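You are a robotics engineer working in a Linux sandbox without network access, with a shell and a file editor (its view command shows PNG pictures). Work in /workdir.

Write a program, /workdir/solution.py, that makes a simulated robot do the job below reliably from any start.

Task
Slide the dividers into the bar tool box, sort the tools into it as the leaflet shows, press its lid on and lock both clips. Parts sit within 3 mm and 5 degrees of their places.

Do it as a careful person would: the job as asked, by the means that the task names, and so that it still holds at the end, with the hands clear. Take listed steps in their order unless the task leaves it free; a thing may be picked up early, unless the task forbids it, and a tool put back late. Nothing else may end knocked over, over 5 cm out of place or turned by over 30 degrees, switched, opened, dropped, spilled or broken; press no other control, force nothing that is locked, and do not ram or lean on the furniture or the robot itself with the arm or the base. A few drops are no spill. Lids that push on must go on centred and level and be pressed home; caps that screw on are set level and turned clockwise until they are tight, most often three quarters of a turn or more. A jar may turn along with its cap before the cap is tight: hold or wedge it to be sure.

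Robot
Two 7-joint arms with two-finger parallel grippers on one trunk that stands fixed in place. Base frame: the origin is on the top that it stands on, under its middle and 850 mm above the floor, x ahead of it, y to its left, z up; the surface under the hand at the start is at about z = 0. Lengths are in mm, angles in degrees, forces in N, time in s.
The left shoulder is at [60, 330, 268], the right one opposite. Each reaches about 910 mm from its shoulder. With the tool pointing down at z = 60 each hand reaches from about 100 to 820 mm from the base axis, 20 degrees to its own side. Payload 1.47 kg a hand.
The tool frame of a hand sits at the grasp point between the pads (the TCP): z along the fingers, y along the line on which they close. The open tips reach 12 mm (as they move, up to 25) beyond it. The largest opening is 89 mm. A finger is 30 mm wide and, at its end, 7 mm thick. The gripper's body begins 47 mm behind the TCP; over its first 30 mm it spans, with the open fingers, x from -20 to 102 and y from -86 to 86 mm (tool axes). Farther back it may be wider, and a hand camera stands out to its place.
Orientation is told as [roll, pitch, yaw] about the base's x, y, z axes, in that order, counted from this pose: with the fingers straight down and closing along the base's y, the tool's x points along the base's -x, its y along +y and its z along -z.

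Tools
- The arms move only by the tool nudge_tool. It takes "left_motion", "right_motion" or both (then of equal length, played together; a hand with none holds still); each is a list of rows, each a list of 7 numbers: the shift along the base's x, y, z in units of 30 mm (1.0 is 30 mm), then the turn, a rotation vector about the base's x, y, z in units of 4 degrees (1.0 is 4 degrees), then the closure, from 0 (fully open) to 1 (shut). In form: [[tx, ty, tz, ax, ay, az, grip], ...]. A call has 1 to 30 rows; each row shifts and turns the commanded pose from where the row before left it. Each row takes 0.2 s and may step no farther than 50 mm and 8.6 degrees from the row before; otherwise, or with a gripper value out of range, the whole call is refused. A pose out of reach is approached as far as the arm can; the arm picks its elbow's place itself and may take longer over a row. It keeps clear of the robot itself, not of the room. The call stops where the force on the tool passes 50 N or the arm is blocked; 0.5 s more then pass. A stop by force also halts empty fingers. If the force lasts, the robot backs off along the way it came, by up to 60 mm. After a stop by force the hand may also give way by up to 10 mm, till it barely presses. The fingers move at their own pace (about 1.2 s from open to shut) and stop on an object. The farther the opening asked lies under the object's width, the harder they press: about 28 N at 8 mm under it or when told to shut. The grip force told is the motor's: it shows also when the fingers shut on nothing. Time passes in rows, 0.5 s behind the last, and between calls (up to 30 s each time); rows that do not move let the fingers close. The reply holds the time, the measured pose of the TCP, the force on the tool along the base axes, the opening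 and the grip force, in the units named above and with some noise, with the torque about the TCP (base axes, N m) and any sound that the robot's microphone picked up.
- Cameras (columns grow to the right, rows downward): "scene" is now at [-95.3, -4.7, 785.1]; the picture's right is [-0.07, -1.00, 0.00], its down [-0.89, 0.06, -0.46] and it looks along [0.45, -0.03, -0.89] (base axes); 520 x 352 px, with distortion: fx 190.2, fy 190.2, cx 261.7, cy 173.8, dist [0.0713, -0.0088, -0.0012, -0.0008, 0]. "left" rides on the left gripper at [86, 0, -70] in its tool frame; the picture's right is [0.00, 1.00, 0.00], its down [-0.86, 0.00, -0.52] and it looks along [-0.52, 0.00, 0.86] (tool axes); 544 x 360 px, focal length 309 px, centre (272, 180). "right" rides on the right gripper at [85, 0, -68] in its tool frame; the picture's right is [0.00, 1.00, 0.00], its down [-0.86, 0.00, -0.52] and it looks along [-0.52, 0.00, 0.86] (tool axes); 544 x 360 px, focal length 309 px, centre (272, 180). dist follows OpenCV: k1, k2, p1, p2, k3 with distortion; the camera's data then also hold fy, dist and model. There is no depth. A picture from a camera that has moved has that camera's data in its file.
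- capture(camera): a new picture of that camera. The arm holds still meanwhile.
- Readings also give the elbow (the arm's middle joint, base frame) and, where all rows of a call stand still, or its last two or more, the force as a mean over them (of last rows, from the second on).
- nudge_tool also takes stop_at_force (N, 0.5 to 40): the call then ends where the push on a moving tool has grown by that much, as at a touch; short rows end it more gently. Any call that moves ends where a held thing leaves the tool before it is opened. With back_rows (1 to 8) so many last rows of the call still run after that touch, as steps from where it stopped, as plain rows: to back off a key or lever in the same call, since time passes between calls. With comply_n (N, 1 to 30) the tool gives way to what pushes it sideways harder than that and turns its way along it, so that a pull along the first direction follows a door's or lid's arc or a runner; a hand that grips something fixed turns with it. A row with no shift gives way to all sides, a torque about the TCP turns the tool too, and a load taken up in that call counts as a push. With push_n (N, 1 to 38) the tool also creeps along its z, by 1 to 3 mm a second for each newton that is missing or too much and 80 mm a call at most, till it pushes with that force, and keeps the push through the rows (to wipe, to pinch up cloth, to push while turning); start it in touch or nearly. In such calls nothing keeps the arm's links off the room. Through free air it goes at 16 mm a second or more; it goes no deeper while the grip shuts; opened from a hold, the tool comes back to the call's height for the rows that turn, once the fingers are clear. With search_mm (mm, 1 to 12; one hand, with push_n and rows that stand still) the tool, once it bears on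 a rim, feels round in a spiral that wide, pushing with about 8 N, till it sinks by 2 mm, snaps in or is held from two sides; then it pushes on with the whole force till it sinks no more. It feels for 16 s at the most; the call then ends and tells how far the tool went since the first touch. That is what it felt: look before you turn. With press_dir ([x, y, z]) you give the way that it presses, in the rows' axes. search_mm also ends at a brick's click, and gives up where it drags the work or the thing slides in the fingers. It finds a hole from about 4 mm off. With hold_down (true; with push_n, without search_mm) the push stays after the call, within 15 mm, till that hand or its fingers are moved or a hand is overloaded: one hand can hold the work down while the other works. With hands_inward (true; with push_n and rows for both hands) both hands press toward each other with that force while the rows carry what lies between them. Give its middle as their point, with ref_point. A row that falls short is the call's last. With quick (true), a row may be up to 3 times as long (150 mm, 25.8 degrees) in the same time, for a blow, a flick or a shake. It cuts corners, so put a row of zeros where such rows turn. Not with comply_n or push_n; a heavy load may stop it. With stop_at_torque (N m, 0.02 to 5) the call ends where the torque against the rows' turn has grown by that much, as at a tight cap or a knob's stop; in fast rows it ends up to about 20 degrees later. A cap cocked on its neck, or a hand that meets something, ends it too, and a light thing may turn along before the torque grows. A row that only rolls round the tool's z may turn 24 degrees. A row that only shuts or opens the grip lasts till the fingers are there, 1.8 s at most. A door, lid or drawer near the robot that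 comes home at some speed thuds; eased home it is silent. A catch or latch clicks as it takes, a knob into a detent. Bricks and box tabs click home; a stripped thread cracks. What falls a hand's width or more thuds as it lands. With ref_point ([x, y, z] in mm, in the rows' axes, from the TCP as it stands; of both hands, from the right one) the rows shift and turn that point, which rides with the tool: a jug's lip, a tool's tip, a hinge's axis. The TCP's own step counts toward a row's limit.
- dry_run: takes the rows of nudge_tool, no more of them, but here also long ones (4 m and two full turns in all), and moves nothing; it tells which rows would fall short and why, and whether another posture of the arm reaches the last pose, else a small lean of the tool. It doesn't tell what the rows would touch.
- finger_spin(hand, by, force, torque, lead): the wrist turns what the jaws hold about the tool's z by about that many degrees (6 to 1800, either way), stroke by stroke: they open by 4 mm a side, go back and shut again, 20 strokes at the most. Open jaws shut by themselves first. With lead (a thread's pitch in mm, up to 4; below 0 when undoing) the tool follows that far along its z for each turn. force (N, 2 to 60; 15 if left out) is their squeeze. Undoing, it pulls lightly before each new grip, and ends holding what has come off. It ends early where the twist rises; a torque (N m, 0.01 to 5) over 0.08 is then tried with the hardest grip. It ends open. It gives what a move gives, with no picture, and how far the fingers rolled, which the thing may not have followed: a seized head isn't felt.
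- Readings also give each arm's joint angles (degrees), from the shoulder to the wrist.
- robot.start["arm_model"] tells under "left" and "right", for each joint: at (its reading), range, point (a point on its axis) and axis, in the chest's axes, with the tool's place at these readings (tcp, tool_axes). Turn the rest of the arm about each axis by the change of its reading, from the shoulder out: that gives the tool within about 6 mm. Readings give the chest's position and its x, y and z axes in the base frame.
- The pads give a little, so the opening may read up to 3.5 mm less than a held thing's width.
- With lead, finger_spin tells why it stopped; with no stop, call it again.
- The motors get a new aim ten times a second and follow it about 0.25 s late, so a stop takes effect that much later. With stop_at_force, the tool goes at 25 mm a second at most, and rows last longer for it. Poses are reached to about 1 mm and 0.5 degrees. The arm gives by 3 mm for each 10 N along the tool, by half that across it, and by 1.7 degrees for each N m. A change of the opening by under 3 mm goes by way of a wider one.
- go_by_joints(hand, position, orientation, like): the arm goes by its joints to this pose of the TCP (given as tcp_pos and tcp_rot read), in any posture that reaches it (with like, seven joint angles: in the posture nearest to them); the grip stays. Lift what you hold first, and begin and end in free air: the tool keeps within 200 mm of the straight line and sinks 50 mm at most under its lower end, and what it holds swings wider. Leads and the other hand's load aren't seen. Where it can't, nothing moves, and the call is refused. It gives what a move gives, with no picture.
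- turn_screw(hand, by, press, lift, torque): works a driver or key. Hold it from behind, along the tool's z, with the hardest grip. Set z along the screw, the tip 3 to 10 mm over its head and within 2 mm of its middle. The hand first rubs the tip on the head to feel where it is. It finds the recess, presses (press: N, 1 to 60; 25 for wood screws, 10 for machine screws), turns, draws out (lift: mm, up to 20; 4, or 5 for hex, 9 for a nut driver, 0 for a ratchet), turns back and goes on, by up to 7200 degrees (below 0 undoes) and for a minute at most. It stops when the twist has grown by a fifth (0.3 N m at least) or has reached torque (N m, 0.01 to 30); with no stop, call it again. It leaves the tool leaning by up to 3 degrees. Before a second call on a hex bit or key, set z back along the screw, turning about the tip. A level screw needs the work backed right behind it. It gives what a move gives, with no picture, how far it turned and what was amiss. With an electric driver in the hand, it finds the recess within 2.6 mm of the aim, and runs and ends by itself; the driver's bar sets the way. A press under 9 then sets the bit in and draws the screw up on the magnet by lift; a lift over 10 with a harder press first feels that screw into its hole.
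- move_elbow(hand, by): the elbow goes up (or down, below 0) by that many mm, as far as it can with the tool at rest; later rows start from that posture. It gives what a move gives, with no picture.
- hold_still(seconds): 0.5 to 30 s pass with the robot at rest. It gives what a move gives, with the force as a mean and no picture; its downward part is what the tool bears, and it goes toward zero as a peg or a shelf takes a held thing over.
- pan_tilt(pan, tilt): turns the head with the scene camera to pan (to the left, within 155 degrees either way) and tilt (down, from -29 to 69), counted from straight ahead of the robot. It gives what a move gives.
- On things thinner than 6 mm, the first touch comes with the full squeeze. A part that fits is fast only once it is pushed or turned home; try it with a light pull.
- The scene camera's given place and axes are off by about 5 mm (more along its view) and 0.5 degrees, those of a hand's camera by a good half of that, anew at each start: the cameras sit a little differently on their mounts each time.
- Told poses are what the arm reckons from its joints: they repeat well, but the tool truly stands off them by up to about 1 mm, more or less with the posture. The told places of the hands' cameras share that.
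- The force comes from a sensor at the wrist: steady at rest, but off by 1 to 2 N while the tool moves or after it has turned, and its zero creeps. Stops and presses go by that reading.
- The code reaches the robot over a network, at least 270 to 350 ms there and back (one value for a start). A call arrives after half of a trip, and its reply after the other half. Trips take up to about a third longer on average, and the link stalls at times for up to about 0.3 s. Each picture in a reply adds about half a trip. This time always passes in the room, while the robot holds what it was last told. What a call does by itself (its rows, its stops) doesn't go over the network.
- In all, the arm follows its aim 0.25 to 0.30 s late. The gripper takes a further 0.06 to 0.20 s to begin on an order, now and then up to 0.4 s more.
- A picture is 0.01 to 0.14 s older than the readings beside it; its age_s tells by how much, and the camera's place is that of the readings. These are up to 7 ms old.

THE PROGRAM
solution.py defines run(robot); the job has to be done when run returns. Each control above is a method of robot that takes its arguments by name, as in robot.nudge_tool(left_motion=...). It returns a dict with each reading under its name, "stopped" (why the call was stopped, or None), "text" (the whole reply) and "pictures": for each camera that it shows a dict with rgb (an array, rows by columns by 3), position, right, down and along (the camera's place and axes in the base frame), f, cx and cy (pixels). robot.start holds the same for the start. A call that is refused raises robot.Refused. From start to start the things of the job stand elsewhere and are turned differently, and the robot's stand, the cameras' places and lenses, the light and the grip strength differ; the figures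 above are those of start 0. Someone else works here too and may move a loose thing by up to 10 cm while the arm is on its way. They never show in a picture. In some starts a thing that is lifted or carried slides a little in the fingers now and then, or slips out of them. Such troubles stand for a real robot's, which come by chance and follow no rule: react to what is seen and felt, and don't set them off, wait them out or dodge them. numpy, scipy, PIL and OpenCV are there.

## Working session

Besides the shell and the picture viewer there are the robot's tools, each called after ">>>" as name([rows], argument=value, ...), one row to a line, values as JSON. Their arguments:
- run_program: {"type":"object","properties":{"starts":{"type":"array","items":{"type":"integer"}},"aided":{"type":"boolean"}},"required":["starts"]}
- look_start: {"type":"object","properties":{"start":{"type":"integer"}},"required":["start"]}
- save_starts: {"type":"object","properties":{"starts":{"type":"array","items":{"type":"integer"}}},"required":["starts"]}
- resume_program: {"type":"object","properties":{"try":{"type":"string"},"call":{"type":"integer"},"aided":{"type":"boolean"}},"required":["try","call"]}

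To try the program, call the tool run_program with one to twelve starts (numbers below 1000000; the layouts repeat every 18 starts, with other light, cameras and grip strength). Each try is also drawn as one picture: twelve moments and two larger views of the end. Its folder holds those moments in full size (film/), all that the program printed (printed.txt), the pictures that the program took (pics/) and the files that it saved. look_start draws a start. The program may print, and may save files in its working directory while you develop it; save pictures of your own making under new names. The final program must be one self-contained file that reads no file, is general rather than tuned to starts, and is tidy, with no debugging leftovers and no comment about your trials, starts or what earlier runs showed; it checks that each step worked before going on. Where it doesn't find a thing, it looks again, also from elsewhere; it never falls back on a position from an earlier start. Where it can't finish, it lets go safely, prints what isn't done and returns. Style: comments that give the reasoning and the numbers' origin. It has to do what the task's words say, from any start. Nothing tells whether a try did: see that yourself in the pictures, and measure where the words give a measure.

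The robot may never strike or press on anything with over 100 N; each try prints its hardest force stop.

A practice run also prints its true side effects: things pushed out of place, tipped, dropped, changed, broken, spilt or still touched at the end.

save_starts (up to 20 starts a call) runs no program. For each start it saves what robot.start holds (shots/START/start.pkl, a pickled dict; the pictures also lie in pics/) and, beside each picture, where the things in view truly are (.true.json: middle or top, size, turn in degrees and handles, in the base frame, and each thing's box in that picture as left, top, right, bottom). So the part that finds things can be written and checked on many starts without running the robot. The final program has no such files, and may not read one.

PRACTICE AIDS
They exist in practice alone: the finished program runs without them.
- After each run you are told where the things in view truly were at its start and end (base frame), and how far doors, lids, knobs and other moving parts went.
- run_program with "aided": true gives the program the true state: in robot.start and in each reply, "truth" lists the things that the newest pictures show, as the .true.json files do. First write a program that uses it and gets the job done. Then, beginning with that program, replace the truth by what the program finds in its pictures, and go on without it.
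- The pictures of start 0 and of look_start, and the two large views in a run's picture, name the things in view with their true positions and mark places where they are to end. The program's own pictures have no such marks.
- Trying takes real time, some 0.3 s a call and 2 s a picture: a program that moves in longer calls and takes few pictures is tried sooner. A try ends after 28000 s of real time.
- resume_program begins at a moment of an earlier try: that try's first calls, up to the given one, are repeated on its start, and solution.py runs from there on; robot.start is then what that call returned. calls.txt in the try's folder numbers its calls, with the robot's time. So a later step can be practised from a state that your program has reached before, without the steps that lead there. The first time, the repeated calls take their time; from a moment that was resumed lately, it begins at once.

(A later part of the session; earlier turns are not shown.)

>>> run_program(starts=[110,111,112,113,114,115,116,117,122,124,127,140], aided=true)

```text
start 110: the program ran to its end; ended at 1269 s after 583 calls; force stops 0; side effects: none; picture: runs/045_start110/film.png
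truly, at the start (base frame, mm): bar tool box middle [310.0, -167.0, 43.0], turned -84.0 degrees; long divider middle [357.0, 286.0, 34.0], turned 1.0 degrees; cross divider middle [432.0, 247.0, 34.0], turned 1.0 degrees; cross divider middle [282.0, 245.0, 34.0], turned 1.0 degrees; short divider middle [262.0, 205.0, 34.0], turned 1.0 degrees; sticker roll middle [146.0, 170.0, 20.0], turned -56.0 degrees; spare charger middle [101.0, -58.0, 29.0], turned -84.0 degrees; cased whisk middle [377.0, 183.0, 59.0], turned 7.0 degrees; straw bundle middle [326.0, -348.0, 15.0], turned -1.0 degrees; straw bundle middle [312.0, -385.0, 15.0], turned -1.0 degrees; small measuring cup middle [273.0, 53.0, 30.0], turned 41.0 degrees; small measuring cup middle [477.0, 52.0, 30.0], turned -110.0 degrees; small measuring cup middle [507.0, -116.0, 24.0], turned 1.0 degrees; tool box lid middle [316.0, -505.0, 24.0], turned -1.0 degrees; right lid clip middle [325.0, -304.0, 58.0], turned to 149.5 degrees (shut 0.0, open 150.0); right tool tray middle [317.0, -469.0, 5.0], turned -91.0 degrees
truly, at the end (base frame, mm): bar tool box middle [311.0, -168.0, 43.0], turned -85.0 degrees; long divider middle [352.0, -163.0, 32.0], turned -85.0 degrees; cross divider middle [282.0, -130.0, 32.0], turned 5.0 degrees; cross divider middle [289.0, -210.0, 32.0], turned 6.0 degrees; short divider middle [278.0, -90.0, 32.0], turned -86.0 degrees; sticker roll middle [246.0, -93.0, 24.0], turned -18.0 degrees; spare charger middle [311.0, -86.0, 33.0], turned -85.0 degrees; cased whisk middle [292.0, -250.0, 31.0], turned -85.0 degrees; straw bundle middle [369.0, -164.0, 13.0], turned 95.0 degrees; straw bundle middle [389.0, -162.0, 13.0], turned 95.0 degrees; small measuring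 cup middle [285.0, -171.0, 56.0], turned -136.0 degrees; small measuring cup middle [285.0, -170.0, 28.0], turned -160.0 degrees; small measuring cup middle [285.0, -170.0, 42.0], turned -118.0 degrees; tool box lid middle [311.0, -168.0, 97.0], turned 95.0 degrees; right lid clip middle [322.0, -296.0, 85.0], turned to -0.0 degrees (shut 0.0, open 150.0); right tool tray middle [317.0, -469.0, 5.0], turned -91.0 degrees
truly, parts that move: right lid clip turns from 0 (shut) to 150 (open) degrees: 149.5 at the start, -0 to 150 on the way, -0 at the end; left lid clip turns from 0 (shut) to 150 (open) degrees: 149.5 at the start, -0 to 150 on the way, -0 at the end

start 111: the program ran to its end; ended at 1136 s after 515 calls; force stops 0; side effects: none; picture: runs/045_start111/film.png
truly, at the start (base frame, mm): bar tool box middle [309.0, -175.0, 43.0], turned -176.0 degrees; long divider middle [345.0, 271.0, 34.0], turned 0.0 degrees; cross divider middle [420.0, 231.0, 34.0], turned 0.0 degrees; cross divider middle [270.0, 231.0, 34.0], turned 0.0 degrees; short divider middle [250.0, 191.0, 34.0], turned 0.0 degrees; sticker roll middle [270.0, 137.0, 26.0], turned -90.0 degrees; spare charger middle [233.0, 364.0, 29.0], turned -30.0 degrees; cased whisk middle [437.0, 137.0, 59.0], turned 158.0 degrees; straw bundle middle [342.0, -348.0, 15.0], turned -11.0 degrees; straw bundle middle [321.0, -383.0, 15.0], turned -11.0 degrees; small measuring cup middle [223.0, 47.0, 30.0], turned -72.0 degrees; small measuring cup middle [371.0, -4.0, 24.0], turned -60.0 degrees; small measuring cup middle [466.0, 35.0, 30.0], turned 135.0 degrees; tool box lid middle [305.0, -502.0, 24.0], turned -11.0 degrees; left lid clip middle [448.0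, -164.0, 58.0], turned to 149.6 degrees (shut 0.0, open 150.0); left tool tray middle [345.0, 155.0, 10.0], turned -90.0 degrees
truly, at the end (base frame, mm): bar tool box middle [314.0, -177.0, 43.0], turned -175.0 degrees; long divider middle [319.0, -219.0, 32.0], turned 5.0 degrees; cross divider middle [352.0, -148.0, 32.0], turned -84.0 degrees; cross divider middle [272.0, -157.0, 32.0], turned -84.0 degrees; short divider middle [392.0, -144.0, 32.0], turned 6.0 degrees; sticker roll middle [389.0, -111.0, 24.0], turned -63.0 degrees; spare charger middle [395.0, -178.0, 33.0], turned -175.0 degrees; cased whisk middle [232.0, -160.0, 31.0], turned 7.0 degrees; straw bundle middle [318.0, -236.0, 13.0], turned 5.0 degrees; straw bundle middle [321.0, -256.0, 13.0], turned 6.0 degrees; small measuring cup middle [312.0, -153.0, 28.0], turned -11.0 degrees; small measuring cup middle [311.0, -151.0, 56.0], turned -166.0 degrees; small measuring cup middle [312.0, -152.0, 42.0], turned -113.0 degrees; tool box lid middle [314.0, -177.0, 97.0], turned 6.0 degrees; right tool tray middle [311.0, -467.0, 5.0], turned -101.0 degrees; water pitcher lid middle [616.0, 388.0, 288.0], turned -111.0 degrees
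truly, parts that move: left lid clip turns from 0 (shut) to 150 (open) degrees: 149.6 at the start, -0 to 150 on the way, -0 at the end; right lid clip turns from 0 (shut) to 150 (open) degrees: 149.6 at the start, -0 to 150 on the way, -0 at the end; left bench drawer slides from 0 (shut) to 340 (open) mm: 0 at the start, 0 to 0 on the way, 0 at the end

start 112: the program ran to its end; ended at 1141 s after 522 calls; force stops 0; side effects: none; picture: runs/045_start112/film.png
truly, at the start (base frame, mm): bar tool box middle [317.0, -15.0, 43.0], turned 91.0 degrees; long divider middle [345.0, 421.0, 34.0], turned 0.0 degrees; cross divider middle [420.0, 381.0, 34.0], turned 0.0 degrees; cross divider middle [270.0, 381.0, 34.0], turned 0.0 degrees; short divider middle [250.0, 341.0, 34.0], turned 0.0 degrees; sticker roll middle [368.0, 536.0, 20.0], turned -54.0 degrees; spare charger middle [451.0, 216.0, 35.0], turned -39.0 degrees; cased whisk middle [262.0, 536.0, 53.0], turned -115.0 degrees; straw bundle middle [310.0, -202.0, 15.0], turned 0.0 degrees; straw bundle middle [296.0, -240.0, 15.0], turned 0.0 degrees; small measuring cup middle [233.0, 256.0, 30.0], turned 5.0 degrees; small measuring cup middle [70.0, 82.0, 24.0], turned -75.0 degrees; small measuring cup middle [485.0, 74.0, 24.0], turned 111.0 degrees; tool box lid middle [301.0, -360.0, 24.0], turned 0.0 degrees; left lid clip middle [318.0, -154.0, 58.0], turned to 149.6 degrees (shut 0.0, open 150.0); left tool tray middle [345.0, 305.0, 10.0], turned -90.0 degrees
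truly, at the end (base frame, mm): bar tool box middle [323.0, -21.0, 43.0], turned 91.0 degrees; long divider middle [282.0, -23.0, 32.0], turned -89.0 degrees; cross divider middle [349.0, -61.0, 32.0], turned 1.0 degrees; cross divider middle [348.0, 19.0, 32.0], turned -179.0 degrees; short divider middle [349.0, -101.0, 32.0], turned -89.0 degrees; sticker roll middle [383.0, -101.0, 24.0], turned -5.0 degrees; spare charger middle [316.0, -103.0, 33.0], turned -90.0 degrees; cased whisk middle [348.0, 61.0, 31.0], turned -89.0 degrees; straw bundle middle [264.0, -23.0, 13.0], turned 91.0 degrees; straw bundle middle [243.0, -23.0, 13.0], turned 91.0 degrees; small measuring cup middle [349.0, -21.0, 42.0], turned 95.0 degrees; small measuring cup middle [348.0, -20.0, 56.0], turned -38.0 degrees; small measuring cup middle [350.0, -21.0, 28.0], turned 168.0 degrees; tool box lid middle [323.0, -21.0, 97.0], turned 91.0 degrees; water pitcher lid middle [616.0, 538.0, 288.0], turned -111.0 degrees
truly, parts that move: left lid clip turns from 0 (shut) to 150 (open) degrees: 149.6 at the start, -0 to 150 on the way, -0 at the end; right lid clip turns from 0 (shut) to 150 (open) degrees: 149.6 at the start, -0 to 150 on the way, -0 at the end; middle bench drawer slides from 0 (shut) to 340 (open) mm: 0 at the start, 0 to 0 on the way, 0 at the end

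start 113: the program ran to its end; ended at 1115 s after 500 calls; force stops 0; side effects: none; picture: runs/045_start113/film.png
truly, at the start (base frame, mm): bar tool box middle [358.0, -161.0, 43.0], turned -95.0 degrees; long divider middle [345.0, 271.0, 34.0], turned 0.0 degrees; cross divider middle [420.0, 231.0, 34.0], turned 0.0 degrees; cross divider middle [270.0, 231.0, 34.0], turned 0.0 degrees; short divider middle [250.0, 191.0, 34.0], turned 0.0 degrees; sticker roll middle [79.0, -128.0, 20.0], turned -57.0 degrees; spare charger middle [502.0, -154.0, 29.0], turned 119.0 degrees; cased whisk middle [568.0, 166.0, 53.0], turned -149.0 degrees; straw bundle middle [339.0, -355.0, 15.0], turned 3.0 degrees; straw bundle middle [327.0, -394.0, 15.0], turned 3.0 degrees; small measuring cup middle [109.0, 60.0, 24.0], turned -146.0 degrees; small measuring cup middle [316.0, 360.0, 24.0], turned -93.0 degrees; small measuring cup middle [462.0, 36.0, 30.0], turned -40.0 degrees; tool box lid middle [340.0, -514.0, 24.0], turned 3.0 degrees; right lid clip middle [346.0, -299.0, 58.0], turned to 149.6 degrees (shut 0.0, open 150.0); left lid clip middle [370.0, -23.0, 58.0], turned to 149.6 degrees (shut 0.0, open 150.0)
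truly, at the end (base frame, mm): bar tool box middle [352.0, -151.0, 43.0], turned -95.0 degrees; long divider middle [394.0, -154.0, 32.0], turned 85.0 degrees; cross divider middle [331.0, -108.0, 32.0], turned 175.0 degrees; cross divider middle [325.0, -189.0, 32.0], turned -5.0 degrees; short divider middle [335.0, -68.0, 32.0], turned 85.0 degrees; sticker roll middle [302.0, -66.0, 24.0], turned 152.0 degrees; spare charger middle [369.0, -70.0, 33.0], turned 85.0 degrees; cased whisk middle [320.0, -229.0, 31.0], turned 85.0 degrees; straw bundle middle [412.0, -156.0, 13.0], turned 85.0 degrees; straw bundle middle [432.0, -159.0, 13.0], turned 85.0 degrees; small measuring cup middle [329.0, -149.0, 56.0], turned -96.0 degrees; small measuring cup middle [328.0, -149.0, 42.0], turned -169.0 degrees; small measuring cup middle [327.0, -149.0, 28.0], turned -10.0 degrees; tool box lid middle [352.0, -151.0, 97.0], turned 85.0 degrees; right tool tray middle [338.0, -478.0, 5.0], turned -87.0 degrees; right lid clip middle [341.0, -280.0, 85.0], turned to -0.0 degrees (shut 0.0, open 150.0)
truly, parts that move: right lid clip turns from 0 (shut) to 150 (open) degrees: 149.6 at the start, -0 to 150 on the way, -0 at the end; left lid clip turns from 0 (shut) to 150 (open) degrees: 149.6 at the start, -0 to 150 on the way, -0 at the end; middle bench drawer slides from 0 (shut) to 340 (open) mm: 0 at the start, 0 to 0 on the way, 0 at the end

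start 114: the program ran to its end; ended at 1010 s after 478 calls; force stops 0; side effects: none; picture: runs/045_start114/film.png
truly, at the start (base frame, mm): bar tool box middle [356.0, -80.0, 43.0], turned -15.0 degrees; long divider middle [345.0, 371.0, 34.0], turned 0.0 degrees; cross divider middle [420.0, 331.0, 34.0], turned 0.0 degrees; cross divider middle [270.0, 331.0, 34.0], turned 0.0 degrees; short divider middle [250.0, 291.0, 34.0], turned 0.0 degrees; sticker roll middle [350.0, 276.0, 26.0], turned -2.0 degrees; spare charger middle [316.0, 89.0, 29.0], turned 60.0 degrees; cased whisk middle [568.0, 266.0, 53.0], turned 127.0 degrees; straw bundle middle [350.0, -247.0, 15.0], turned -1.0 degrees; straw bundle middle [336.0, -285.0, 15.0], turned -1.0 degrees; small measuring cup middle [220.0, 96.0, 24.0], turned 177.0 degrees; small measuring cup middle [125.0, 123.0, 24.0], turned 35.0 degrees; small measuring cup middle [470.0, 147.0, 30.0], turned -166.0 degrees; tool box lid middle [339.0, -405.0, 24.0], turned -1.0 degrees; right lid clip middle [490.0, -116.0, 58.0], turned to 149.6 degrees (shut 0.0, open 150.0); tool box leaflet middle [624.0, -13.0, 133.0], turned -90.0 degrees
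truly, at the end (base frame, mm): bar tool box middle [355.0, -86.0, 43.0], turned -15.0 degrees; long divider middle [365.0, -45.0, 32.0], turned -15.0 degrees; cross divider middle [309.0, -99.0, 32.0], turned -105.0 degrees; cross divider middle [387.0, -119.0, 32.0], turned -104.0 degrees; short divider middle [269.0, -88.0, 32.0], turned -15.0 degrees; sticker roll middle [261.0, -121.0, 24.0], turned -19.0 degrees; spare charger middle [279.0, -56.0, 33.0], turned -15.0 degrees; cased whisk middle [427.0, -130.0, 31.0], turned 165.0 degrees; straw bundle middle [371.0, -29.0, 13.0], turned -15.0 degrees; straw bundle middle [374.0, -8.0, 13.0], turned -15.0 degrees; small measuring cup middle [348.0, -109.0, 42.0], turned 17.0 degrees; small measuring cup middle [348.0, -109.0, 56.0], turned 74.0 degrees; small measuring cup middle [349.0, -109.0, 28.0], turned 17.0 degrees; tool box lid middle [355.0, -86.0, 97.0], turned -15.0 degrees; water pitcher lid middle [616.0, 488.0, 288.0], turned -111.0 degrees
truly, parts that move: right lid clip turns from 0 (shut) to 150 (open) degrees: 149.6 at the start, -0 to 150 on the way, -0 at the end; left lid clip turns from 0 (shut) to 150 (open) degrees: 149.6 at the start, -0 to 150 on the way, -0 at the end; middle bench drawer slides from 0 (shut) to 340 (open) mm: 0 at the start, 0 to 0 on the way, 0 at the end

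start 115: the program ran to its end; ended at 1039 s after 478 calls; force stops 0; side effects: none; picture: runs/045_start115/film.png
truly, at the start (base frame, mm): bar tool box middle [259.0, -118.0, 43.0], turned 179.0 degrees; long divider middle [345.0, 371.0, 34.0], turned 0.0 degrees; cross divider middle [420.0, 331.0, 34.0], turned 0.0 degrees; cross divider middle [270.0, 331.0, 34.0], turned 0.0 degrees; short divider middle [250.0, 291.0, 34.0], turned 0.0 degrees; sticker roll middle [352.0, 467.0, 20.0], turned -120.0 degrees; spare charger middle [541.0, 241.0, 29.0], turned 157.0 degrees; cased whisk middle [388.0, 184.0, 59.0], turned 93.0 degrees; straw bundle middle [358.0, -257.0, 15.0], turned 1.0 degrees; straw bundle middle [345.0, -295.0, 15.0], turned 1.0 degrees; small measuring cup middle [98.0, 150.0, 24.0], turned 124.0 degrees; small measuring cup middle [288.0, 50.0, 24.0], turned 112.0 degrees; small measuring cup middle [485.0, -78.0, 24.0], turned 94.0 degrees; tool box lid middle [353.0, -415.0, 24.0], turned 1.0 degrees; left lid clip middle [398.0, -120.0, 58.0], turned to 149.6 degrees (shut 0.0, open 150.0); tool box leaflet middle [643.0, -50.0, 133.0], turned -92.0 degrees
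truly, at the end (base frame, mm): bar tool box middle [264.0, -117.0, 43.0], turned 179.0 degrees; long divider middle [264.0, -158.0, 32.0], turned -1.0 degrees; cross divider middle [305.0, -92.0, 32.0], turned -90.0 degrees; cross divider middle [224.0, -92.0, 32.0], turned -90.0 degrees; short divider middle [345.0, -92.0, 32.0], turned 179.0 degrees; sticker roll middle [346.0, -60.0, 24.0], turned 81.0 degrees; spare charger middle [345.0, -126.0, 33.0], turned 180.0 degrees; cased whisk middle [185.0, -90.0, 31.0], turned -1.0 degrees; straw bundle middle [263.0, -176.0, 13.0], turned 0.0 degrees; straw bundle middle [264.0, -196.0, 13.0], turned 179.0 degrees; small measuring cup middle [265.0, -91.0, 42.0], turned 178.0 degrees; small measuring cup middle [265.0, -92.0, 56.0], turned 23.0 degrees; small measuring cup middle [264.0, -91.0, 28.0], turned 57.0 degrees; tool box lid middle [264.0, -117.0, 97.0], turned -1.0 degrees; water pitcher lid middle [616.0, 488.0, 288.0], turned -111.0 degrees
truly, parts that move: left lid clip turns from 0 (shut) to 150 (open) degrees: 149.6 at the start, -0 to 150 on the way, -0 at the end; right lid clip turns from 0 (shut) to 150 (open) degrees: 149.6 at the start, -0 to 150 on the way, -0 at the end; middle bench drawer slides from 0 (shut) to 340 (open) mm: 0 at the start, 0 to 0 on the way, 0 at the end

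start 116: the program ran to its end; ended at 1311 s after 591 calls; force stops 0; side effects: none; picture: runs/045_start116/film.png
truly, at the start (base frame, mm): bar tool box middle [246.0, -59.0, 43.0], turned 146.0 degrees; long divider middle [345.0, 371.0, 34.0], turned 0.0 degrees; cross divider middle [420.0, 331.0, 34.0], turned 0.0 degrees; cross divider middle [270.0, 331.0, 34.0], turned 0.0 degrees; short divider middle [250.0, 291.0, 34.0], turned 0.0 degrees; spare charger middle [312.0, 147.0, 35.0], turned 11.0 degrees; cased whisk middle [542.0, 285.0, 53.0], turned -155.0 degrees; straw bundle middle [353.0, -253.0, 15.0], turned 0.0 degrees; straw bundle middle [339.0, -291.0, 15.0], turned 0.0 degrees; small measuring cup middle [224.0, 157.0, 30.0], turned 18.0 degrees; small measuring cup middle [458.0, 148.0, 30.0], turned 15.0 degrees; small measuring cup middle [230.0, 243.0, 30.0], turned 111.0 degrees; tool box lid middle [345.0, -411.0, 24.0], turned 0.0 degrees; water pitcher lid middle [616.0, 488.0, 288.0], turned -111.0 degrees; water pitcher middle [599.0, 494.0, 150.0], turned -111.0 degrees; tool box leaflet middle [655.0, -13.0, 133.0], turned -93.0 degrees
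truly, at the end (base frame, mm): bar tool box middle [255.0, -60.0, 43.0], turned 145.0 degrees; long divider middle [232.0, -94.0, 32.0], turned -35.0 degrees; cross divider middle [303.0, -63.0, 32.0], turned -124.0 degrees; cross divider middle [236.0, -16.0, 32.0], turned -124.0 degrees; short divider middle [335.0, -86.0, 32.0], turned -35.0 degrees; sticker roll middle [355.0, -59.0, 24.0], turned -73.0 degrees; spare charger middle [316.0, -112.0, 33.0], turned -34.0 degrees; cased whisk middle [204.0, 6.0, 31.0], turned -35.0 degrees; straw bundle middle [221.0, -109.0, 13.0], turned 145.0 degrees; straw bundle middle [208.0, -124.0, 13.0], turned 145.0 degrees; small measuring cup middle [269.0, -39.0, 56.0], turned -86.0 degrees; small measuring cup middle [269.0, -38.0, 42.0], turned 16.0 degrees; small measuring cup middle [269.0, -38.0, 28.0], turned 129.0 degrees; tool box lid middle [255.0, -60.0, 97.0], turned -35.0 degrees; water pitcher lid middle [616.0, 488.0, 288.0], turned -111.0 degrees
truly, parts that move: left lid clip turns from 0 (shut) to 150 (open) degrees: 149.6 at the start, -0 to 150 on the way, -0 at the end; right lid clip turns from 0 (shut) to 150 (open) degrees: 149.6 at the start, -0 to 150 on the way, -0 at the end; left bench drawer slides from 0 (shut) to 340 (open) mm: 0 at the start, 0 to 0 on the way, 0 at the end

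start 117: the program ran to its end; ended at 1130 s after 516 calls; force stops 0; side effects: none; picture: runs/045_start117/film.png
truly, at the start (base frame, mm): bar tool box middle [379.0, -60.0, 43.0], turned 18.0 degrees; long divider middle [364.0, 355.0, 34.0], turned -3.0 degrees; cross divider middle [437.0, 311.0, 34.0], turned -3.0 degrees; cross divider middle [287.0, 319.0, 34.0], turned -3.0 degrees; short divider middle [265.0, 280.0, 34.0], turned -3.0 degrees; sticker roll middle [22.0, 197.0, 20.0], turned -141.0 degrees; spare charger middle [353.0, 444.0, 29.0], turned 155.0 degrees; cased whisk middle [135.0, 104.0, 53.0], turned -67.0 degrees; straw bundle middle [385.0, -243.0, 15.0], turned -2.0 degrees; straw bundle middle [370.0, -280.0, 15.0], turned -2.0 degrees; small measuring cup middle [248.0, 147.0, 30.0], turned -113.0 degrees; small measuring cup middle [343.0, 142.0, 30.0], turned -88.0 degrees; small measuring cup middle [444.0, 224.0, 30.0], turned -150.0 degrees; tool box lid middle [372.0, -401.0, 24.0], turned -2.0 degrees; right lid clip middle [511.0, -17.0, 58.0], turned to 149.6 degrees (shut 0.0, open 150.0); water pitcher lid middle [616.0, 488.0, 288.0], turned -111.0 degrees
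truly, at the end (base frame, mm): bar tool box middle [378.0, -57.0, 43.0], turned 19.0 degrees; long divider middle [364.0, -17.0, 32.0], turned 19.0 degrees; cross divider middle [348.0, -93.0, 32.0], turned -71.0 degrees; cross divider middle [425.0, -67.0, 32.0], turned 109.0 degrees; short divider middle [310.0, -106.0, 32.0], turned 18.0 degrees; sticker roll middle [322.0, -137.0, 24.0], turned -84.0 degrees; spare charger middle [299.0, -75.0, 33.0], turned -161.0 degrees; cased whisk middle [464.0, -54.0, 31.0], turned -161.0 degrees; straw bundle middle [360.0, 0.0, 13.0], turned 19.0 degrees; straw bundle middle [353.0, 19.0, 13.0], turned 19.0 degrees; small measuring cup middle [386.0, -79.0, 28.0], turned -110.0 degrees; small measuring cup middle [387.0, -80.0, 56.0], turned -52.0 degrees; small measuring cup middle [387.0, -80.0, 42.0], turned 174.0 degrees; tool box lid middle [378.0, -57.0, 97.0], turned 19.0 degrees; water pitcher lid middle [616.0, 488.0, 288.0], turned -111.0 degrees
truly, parts that move: right lid clip turns from 0 (shut) to 150 (open) degrees: 149.6 at the start, -0 to 150 on the way, -0 at the end; left lid clip turns from 0 (shut) to 150 (open) degrees: 149.6 at the start, -0 to 150 on the way, -0 at the end; middle bench drawer slides from 0 (shut) to 340 (open) mm: 0 at the start, 0 to 0 on the way, 0 at the end; left bench drawer slides from 0 (shut) to 340 (open) mm: 0 at the start, 0 to 0 on the way, 0 at the end

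start 122: the program ran to its end; ended at 1255 s after 582 calls; force stops 0; side effects: none; picture: runs/045_start122/film.png
truly, at the start (base frame, mm): bar tool box middle [203.0, -126.0, 43.0], turned -177.0 degrees; long divider middle [295.0, 321.0, 34.0], turned 0.0 degrees; cross divider middle [370.0, 281.0, 34.0], turned 0.0 degrees; cross divider middle [220.0, 281.0, 34.0], turned 0.0 degrees; short divider middle [200.0, 241.0, 34.0], turned 0.0 degrees; sticker roll middle [193.0, 158.0, 26.0], turned 34.0 degrees; spare charger middle [392.0, -69.0, 29.0], turned -75.0 degrees; cased whisk middle [27.0, 203.0, 53.0], turned 99.0 degrees; straw bundle middle [293.0, -274.0, 15.0], turned -2.0 degrees; straw bundle middle [278.0, -311.0, 15.0], turned -2.0 degrees; small measuring cup middle [235.0, 390.0, 24.0], turned -37.0 degrees; small measuring cup middle [182.0, 25.0, 24.0], turned -92.0 degrees; small measuring cup middle [427.0, 215.0, 30.0], turned 139.0 degrees; tool box lid middle [279.0, -431.0, 24.0], turned -2.0 degrees; left lid clip middle [341.0, -118.0, 58.0], turned to 149.6 degrees (shut 0.0, open 150.0); tool box leaflet middle [596.0, -122.0, 133.0], turned -90.0 degrees
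truly, at the end (base frame, mm): bar tool box middle [209.0, -121.0, 43.0], turned -177.0 degrees; long divider middle [212.0, -162.0, 32.0], turned 3.0 degrees; cross divider middle [248.0, -94.0, 32.0], turned -87.0 degrees; cross divider middle [168.0, -98.0, 32.0], turned 93.0 degrees; short divider middle [289.0, -92.0, 32.0], turned -177.0 degrees; sticker roll middle [288.0, -58.0, 24.0], turned -55.0 degrees; spare charger middle [290.0, -125.0, 33.0], turned -177.0 degrees; cased whisk middle [135.0, -100.0, 31.0], turned -177.0 degrees; straw bundle middle [211.0, -179.0, 13.0], turned 3.0 degrees; straw bundle middle [211.0, -199.0, 13.0], turned -177.0 degrees; small measuring cup middle [207.0, -96.0, 56.0], turned -88.0 degrees; small measuring cup middle [206.0, -96.0, 42.0], turned 2.0 degrees; small measuring cup middle [207.0, -96.0, 28.0], turned 159.0 degrees; tool box lid middle [209.0, -121.0, 97.0], turned 3.0 degrees; water pitcher lid middle [566.0, 438.0, 288.0], turned -111.0 degrees; right tool tray middle [280.0, -395.0, 5.0], turned -92.0 degrees
truly, parts that move: left lid clip turns from 0 (shut) to 150 (open) degrees: 149.6 at the start, -0 to 150 on the way, -0 at the end; right lid clip turns from 0 (shut) to 150 (open) degrees: 149.6 at the start, -0 to 150 on the way, -0 at the end; middle bench drawer slides from 0 (shut) to 340 (open) mm: 0 at the start, 0 to 0 on the way, 0 at the end; left bench drawer slides from 0 (shut) to 340 (open) mm: 0 at the start, 0 to 0 on the way, 0 at the end

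start 124: the program ran to its end; ended at 1166 s after 533 calls; force stops 0; side effects: none; picture: runs/045_start124/film.png
truly, at the start (base frame, mm): bar tool box middle [232.0, -72.0, 43.0], turned 6.0 degrees; long divider middle [345.0, 371.0, 34.0], turned 0.0 degrees; cross divider middle [420.0, 331.0, 34.0], turned 0.0 degrees; cross divider middle [270.0, 331.0, 34.0], turned 0.0 degrees; short divider middle [250.0, 291.0, 34.0], turned 0.0 degrees; sticker roll middle [290.0, 246.0, 26.0], turned -91.0 degrees; spare charger middle [376.0, 201.0, 35.0], turned 84.0 degrees; cased whisk middle [424.0, 267.0, 59.0], turned 2.0 degrees; straw bundle middle [353.0, -253.0, 15.0], turned 0.0 degrees; straw bundle middle [339.0, -291.0, 15.0], turned 0.0 degrees; small measuring cup middle [326.0, 485.0, 24.0], turned 142.0 degrees; small measuring cup middle [460.0, 166.0, 30.0], turned 140.0 degrees; small measuring cup middle [58.0, 88.0, 24.0], turned -112.0 degrees; tool box lid middle [345.0, -411.0, 24.0], turned 0.0 degrees; right lid clip middle [370.0, -59.0, 58.0], turned to 149.6 degrees (shut 0.0, open 150.0); tool box leaflet middle [653.0, -50.0, 133.0], turned -86.0 degrees
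truly, at the end (base frame, mm): bar tool box middle [236.0, -77.0, 43.0], turned 6.0 degrees; long divider middle [232.0, -36.0, 32.0], turned 6.0 degrees; cross divider middle [199.0, -106.0, 32.0], turned -84.0 degrees; cross divider middle [279.0, -98.0, 32.0], turned -84.0 degrees; short divider middle [159.0, -110.0, 32.0], turned 6.0 degrees; sticker roll middle [162.0, -143.0, 24.0], turned -67.0 degrees; spare charger middle [156.0, -76.0, 33.0], turned -175.0 degrees; cased whisk middle [325.0, -94.0, 31.0], turned 6.0 degrees; straw bundle middle [230.0, -19.0, 13.0], turned 5.0 degrees; straw bundle middle [228.0, 2.0, 13.0], turned 6.0 degrees; small measuring cup middle [240.0, -102.0, 28.0], turned 111.0 degrees; small measuring cup middle [239.0, -102.0, 42.0], turned -178.0 degrees; small measuring cup middle [239.0, -103.0, 56.0], turned -143.0 degrees; tool box lid middle [236.0, -77.0, 97.0], turned 6.0 degrees; water pitcher lid middle [616.0, 488.0, 288.0], turned -111.0 degrees
truly, parts that move: right lid clip turns from 0 (shut) to 150 (open) degrees: 149.6 at the start, -0 to 150 on the way, -0 at the end; left lid clip turns from 0 (shut) to 150 (open) degrees: 149.6 at the start, -0 to 150 on the way, -0 at the end; middle bench drawer slides from 0 (shut) to 340 (open) mm: 0 at the start, 0 to 0 on the way, 0 at the end

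start 127: the program ran to its end; ended at 1112 s after 499 calls; force stops 0; side effects: none; picture: runs/045_start127/film.png
truly, at the start (base frame, mm): bar tool box middle [243.0, -99.0, 43.0], turned -4.0 degrees; long divider middle [345.0, 371.0, 34.0], turned 0.0 degrees; cross divider middle [420.0, 331.0, 34.0], turned 0.0 degrees; cross divider middle [270.0, 331.0, 34.0], turned 0.0 degrees; short divider middle [250.0, 291.0, 34.0], turned 0.0 degrees; sticker roll middle [116.0, 70.0, 20.0], turned 76.0 degrees; spare charger middle [267.0, 152.0, 35.0], turned -72.0 degrees; cased whisk middle [278.0, 489.0, 53.0], turned 59.0 degrees; straw bundle middle [433.0, -101.0, 9.0], turned -93.0 degrees; straw bundle middle [368.0, -292.0, 15.0], turned -4.0 degrees; small measuring cup middle [99.0, 206.0, 24.0], turned -113.0 degrees; small measuring cup middle [386.0, 55.0, 24.0], turned -8.0 degrees; small measuring cup middle [424.0, 237.0, 30.0], turned -102.0 degrees; tool box lid middle [365.0, -412.0, 24.0], turned -4.0 degrees; left tool tray middle [345.0, 255.0, 10.0], turned -90.0 degrees; right lid clip middle [381.0, -108.0, 58.0], turned to 149.6 degrees (shut 0.0, open 150.0)
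truly, at the end (base frame, mm): bar tool box middle [254.0, -91.0, 43.0], turned -5.0 degrees; long divider middle [256.0, -50.0, 32.0], turned -5.0 degrees; cross divider middle [211.0, -113.0, 32.0], turned -94.0 degrees; cross divider middle [292.0, -119.0, 32.0], turned -94.0 degrees; short divider middle [172.0, -109.0, 32.0], turned -5.0 degrees; sticker roll middle [169.0, -142.0, 24.0], turned 88.0 degrees; spare charger middle [173.0, -76.0, 33.0], turned 175.0 degrees; cased whisk middle [337.0, -124.0, 31.0], turned -5.0 degrees; straw bundle middle [258.0, -32.0, 13.0], turned 175.0 degrees; straw bundle middle [261.0, -12.0, 13.0], turned -5.0 degrees; small measuring cup middle [252.0, -116.0, 28.0], turned -47.0 degrees; small measuring cup middle [252.0, -116.0, 56.0], turned -103.0 degrees; small measuring cup middle [253.0, -116.0, 42.0], turned -89.0 degrees; tool box lid middle [254.0, -91.0, 97.0], turned -5.0 degrees; water pitcher lid middle [616.0, 488.0, 288.0], turned -111.0 degrees
truly, parts that move: right lid clip turns from 0 (shut) to 150 (open) degrees: 149.6 at the start, -0 to 150 on the way, -0 at the end; left lid clip turns from 0 (shut) to 150 (open) degrees: 149.6 at the start, -0 to 150 on the way, -0 at the end; middle bench drawer slides from 0 (shut) to 340 (open) mm: 0 at the start, 0 to 0 on the way, 0 at the end

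start 140: the program ran to its end; ended at 1437 s after 645 calls; force stops 0; side effects: none; picture: runs/045_start140/film.png
truly, at the start (base frame, mm): bar tool box middle [203.0, -126.0, 43.0], turned -177.0 degrees; long divider middle [295.0, 321.0, 34.0], turned 0.0 degrees; cross divider middle [370.0, 281.0, 34.0], turned 0.0 degrees; cross divider middle [220.0, 281.0, 34.0], turned 0.0 degrees; short divider middle [200.0, 241.0, 34.0], turned 0.0 degrees; sticker roll middle [193.0, 158.0, 26.0], turned 34.0 degrees; spare charger middle [392.0, -69.0, 29.0], turned -75.0 degrees; cased whisk middle [28.0, 203.0, 53.0], turned 99.0 degrees; straw bundle middle [293.0, -274.0, 15.0], turned -2.0 degrees; straw bundle middle [278.0, -311.0, 15.0], turned -2.0 degrees; small measuring cup middle [235.0, 390.0, 24.0], turned -37.0 degrees; small measuring cup middle [182.0, 25.0, 24.0], turned -92.0 degrees; small measuring cup middle [427.0, 215.0, 30.0], turned 139.0 degrees; tool box lid middle [279.0, -431.0, 24.0], turned -2.0 degrees; tool box leaflet middle [596.0, -122.0, 133.0], turned -90.0 degrees; left lid clip middle [341.0, -118.0, 58.0], turned to 149.6 degrees (shut 0.0, open 150.0)
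truly, at the end (base frame, mm): bar tool box middle [209.0, -123.0, 43.0], turned -177.0 degrees; long divider middle [212.0, -164.0, 32.0], turned 3.0 degrees; cross divider middle [249.0, -95.0, 32.0], turned -87.0 degrees; cross divider middle [168.0, -99.0, 32.0], turned 94.0 degrees; short divider middle [289.0, -94.0, 32.0], turned -177.0 degrees; sticker roll middle [287.0, -60.0, 24.0], turned -119.0 degrees; spare charger middle [292.0, -126.0, 33.0], turned 3.0 degrees; cased whisk middle [130.0, -100.0, 31.0], turned -177.0 degrees; straw bundle middle [213.0, -181.0, 13.0], turned 3.0 degrees; straw bundle middle [214.0, -202.0, 13.0], turned -177.0 degrees; small measuring cup middle [208.0, -97.0, 42.0], turned -88.0 degrees; small measuring cup middle [208.0, -97.0, 56.0], turned -4.0 degrees; small measuring cup middle [208.0, -96.0, 28.0], turned 177.0 degrees; tool box lid middle [209.0, -123.0, 97.0], turned 3.0 degrees; water pitcher lid middle [566.0, 438.0, 288.0], turned -111.0 degrees; right tool tray middle [280.0, -396.0, 5.0], turned -92.0 degrees
truly, parts that move: left lid clip turns from 0 (shut) to 150 (open) degrees: 149.6 at the start, -0 to 150 on the way, -0 at the end; right lid clip turns from 0 (shut) to 150 (open) degrees: 149.6 at the start, -0 to 150 on the way, -0 at the end; left bench drawer slides from 0 (shut) to 340 (open) mm: 0 at the start, 0 to 0 on the way, 0 at the end
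```

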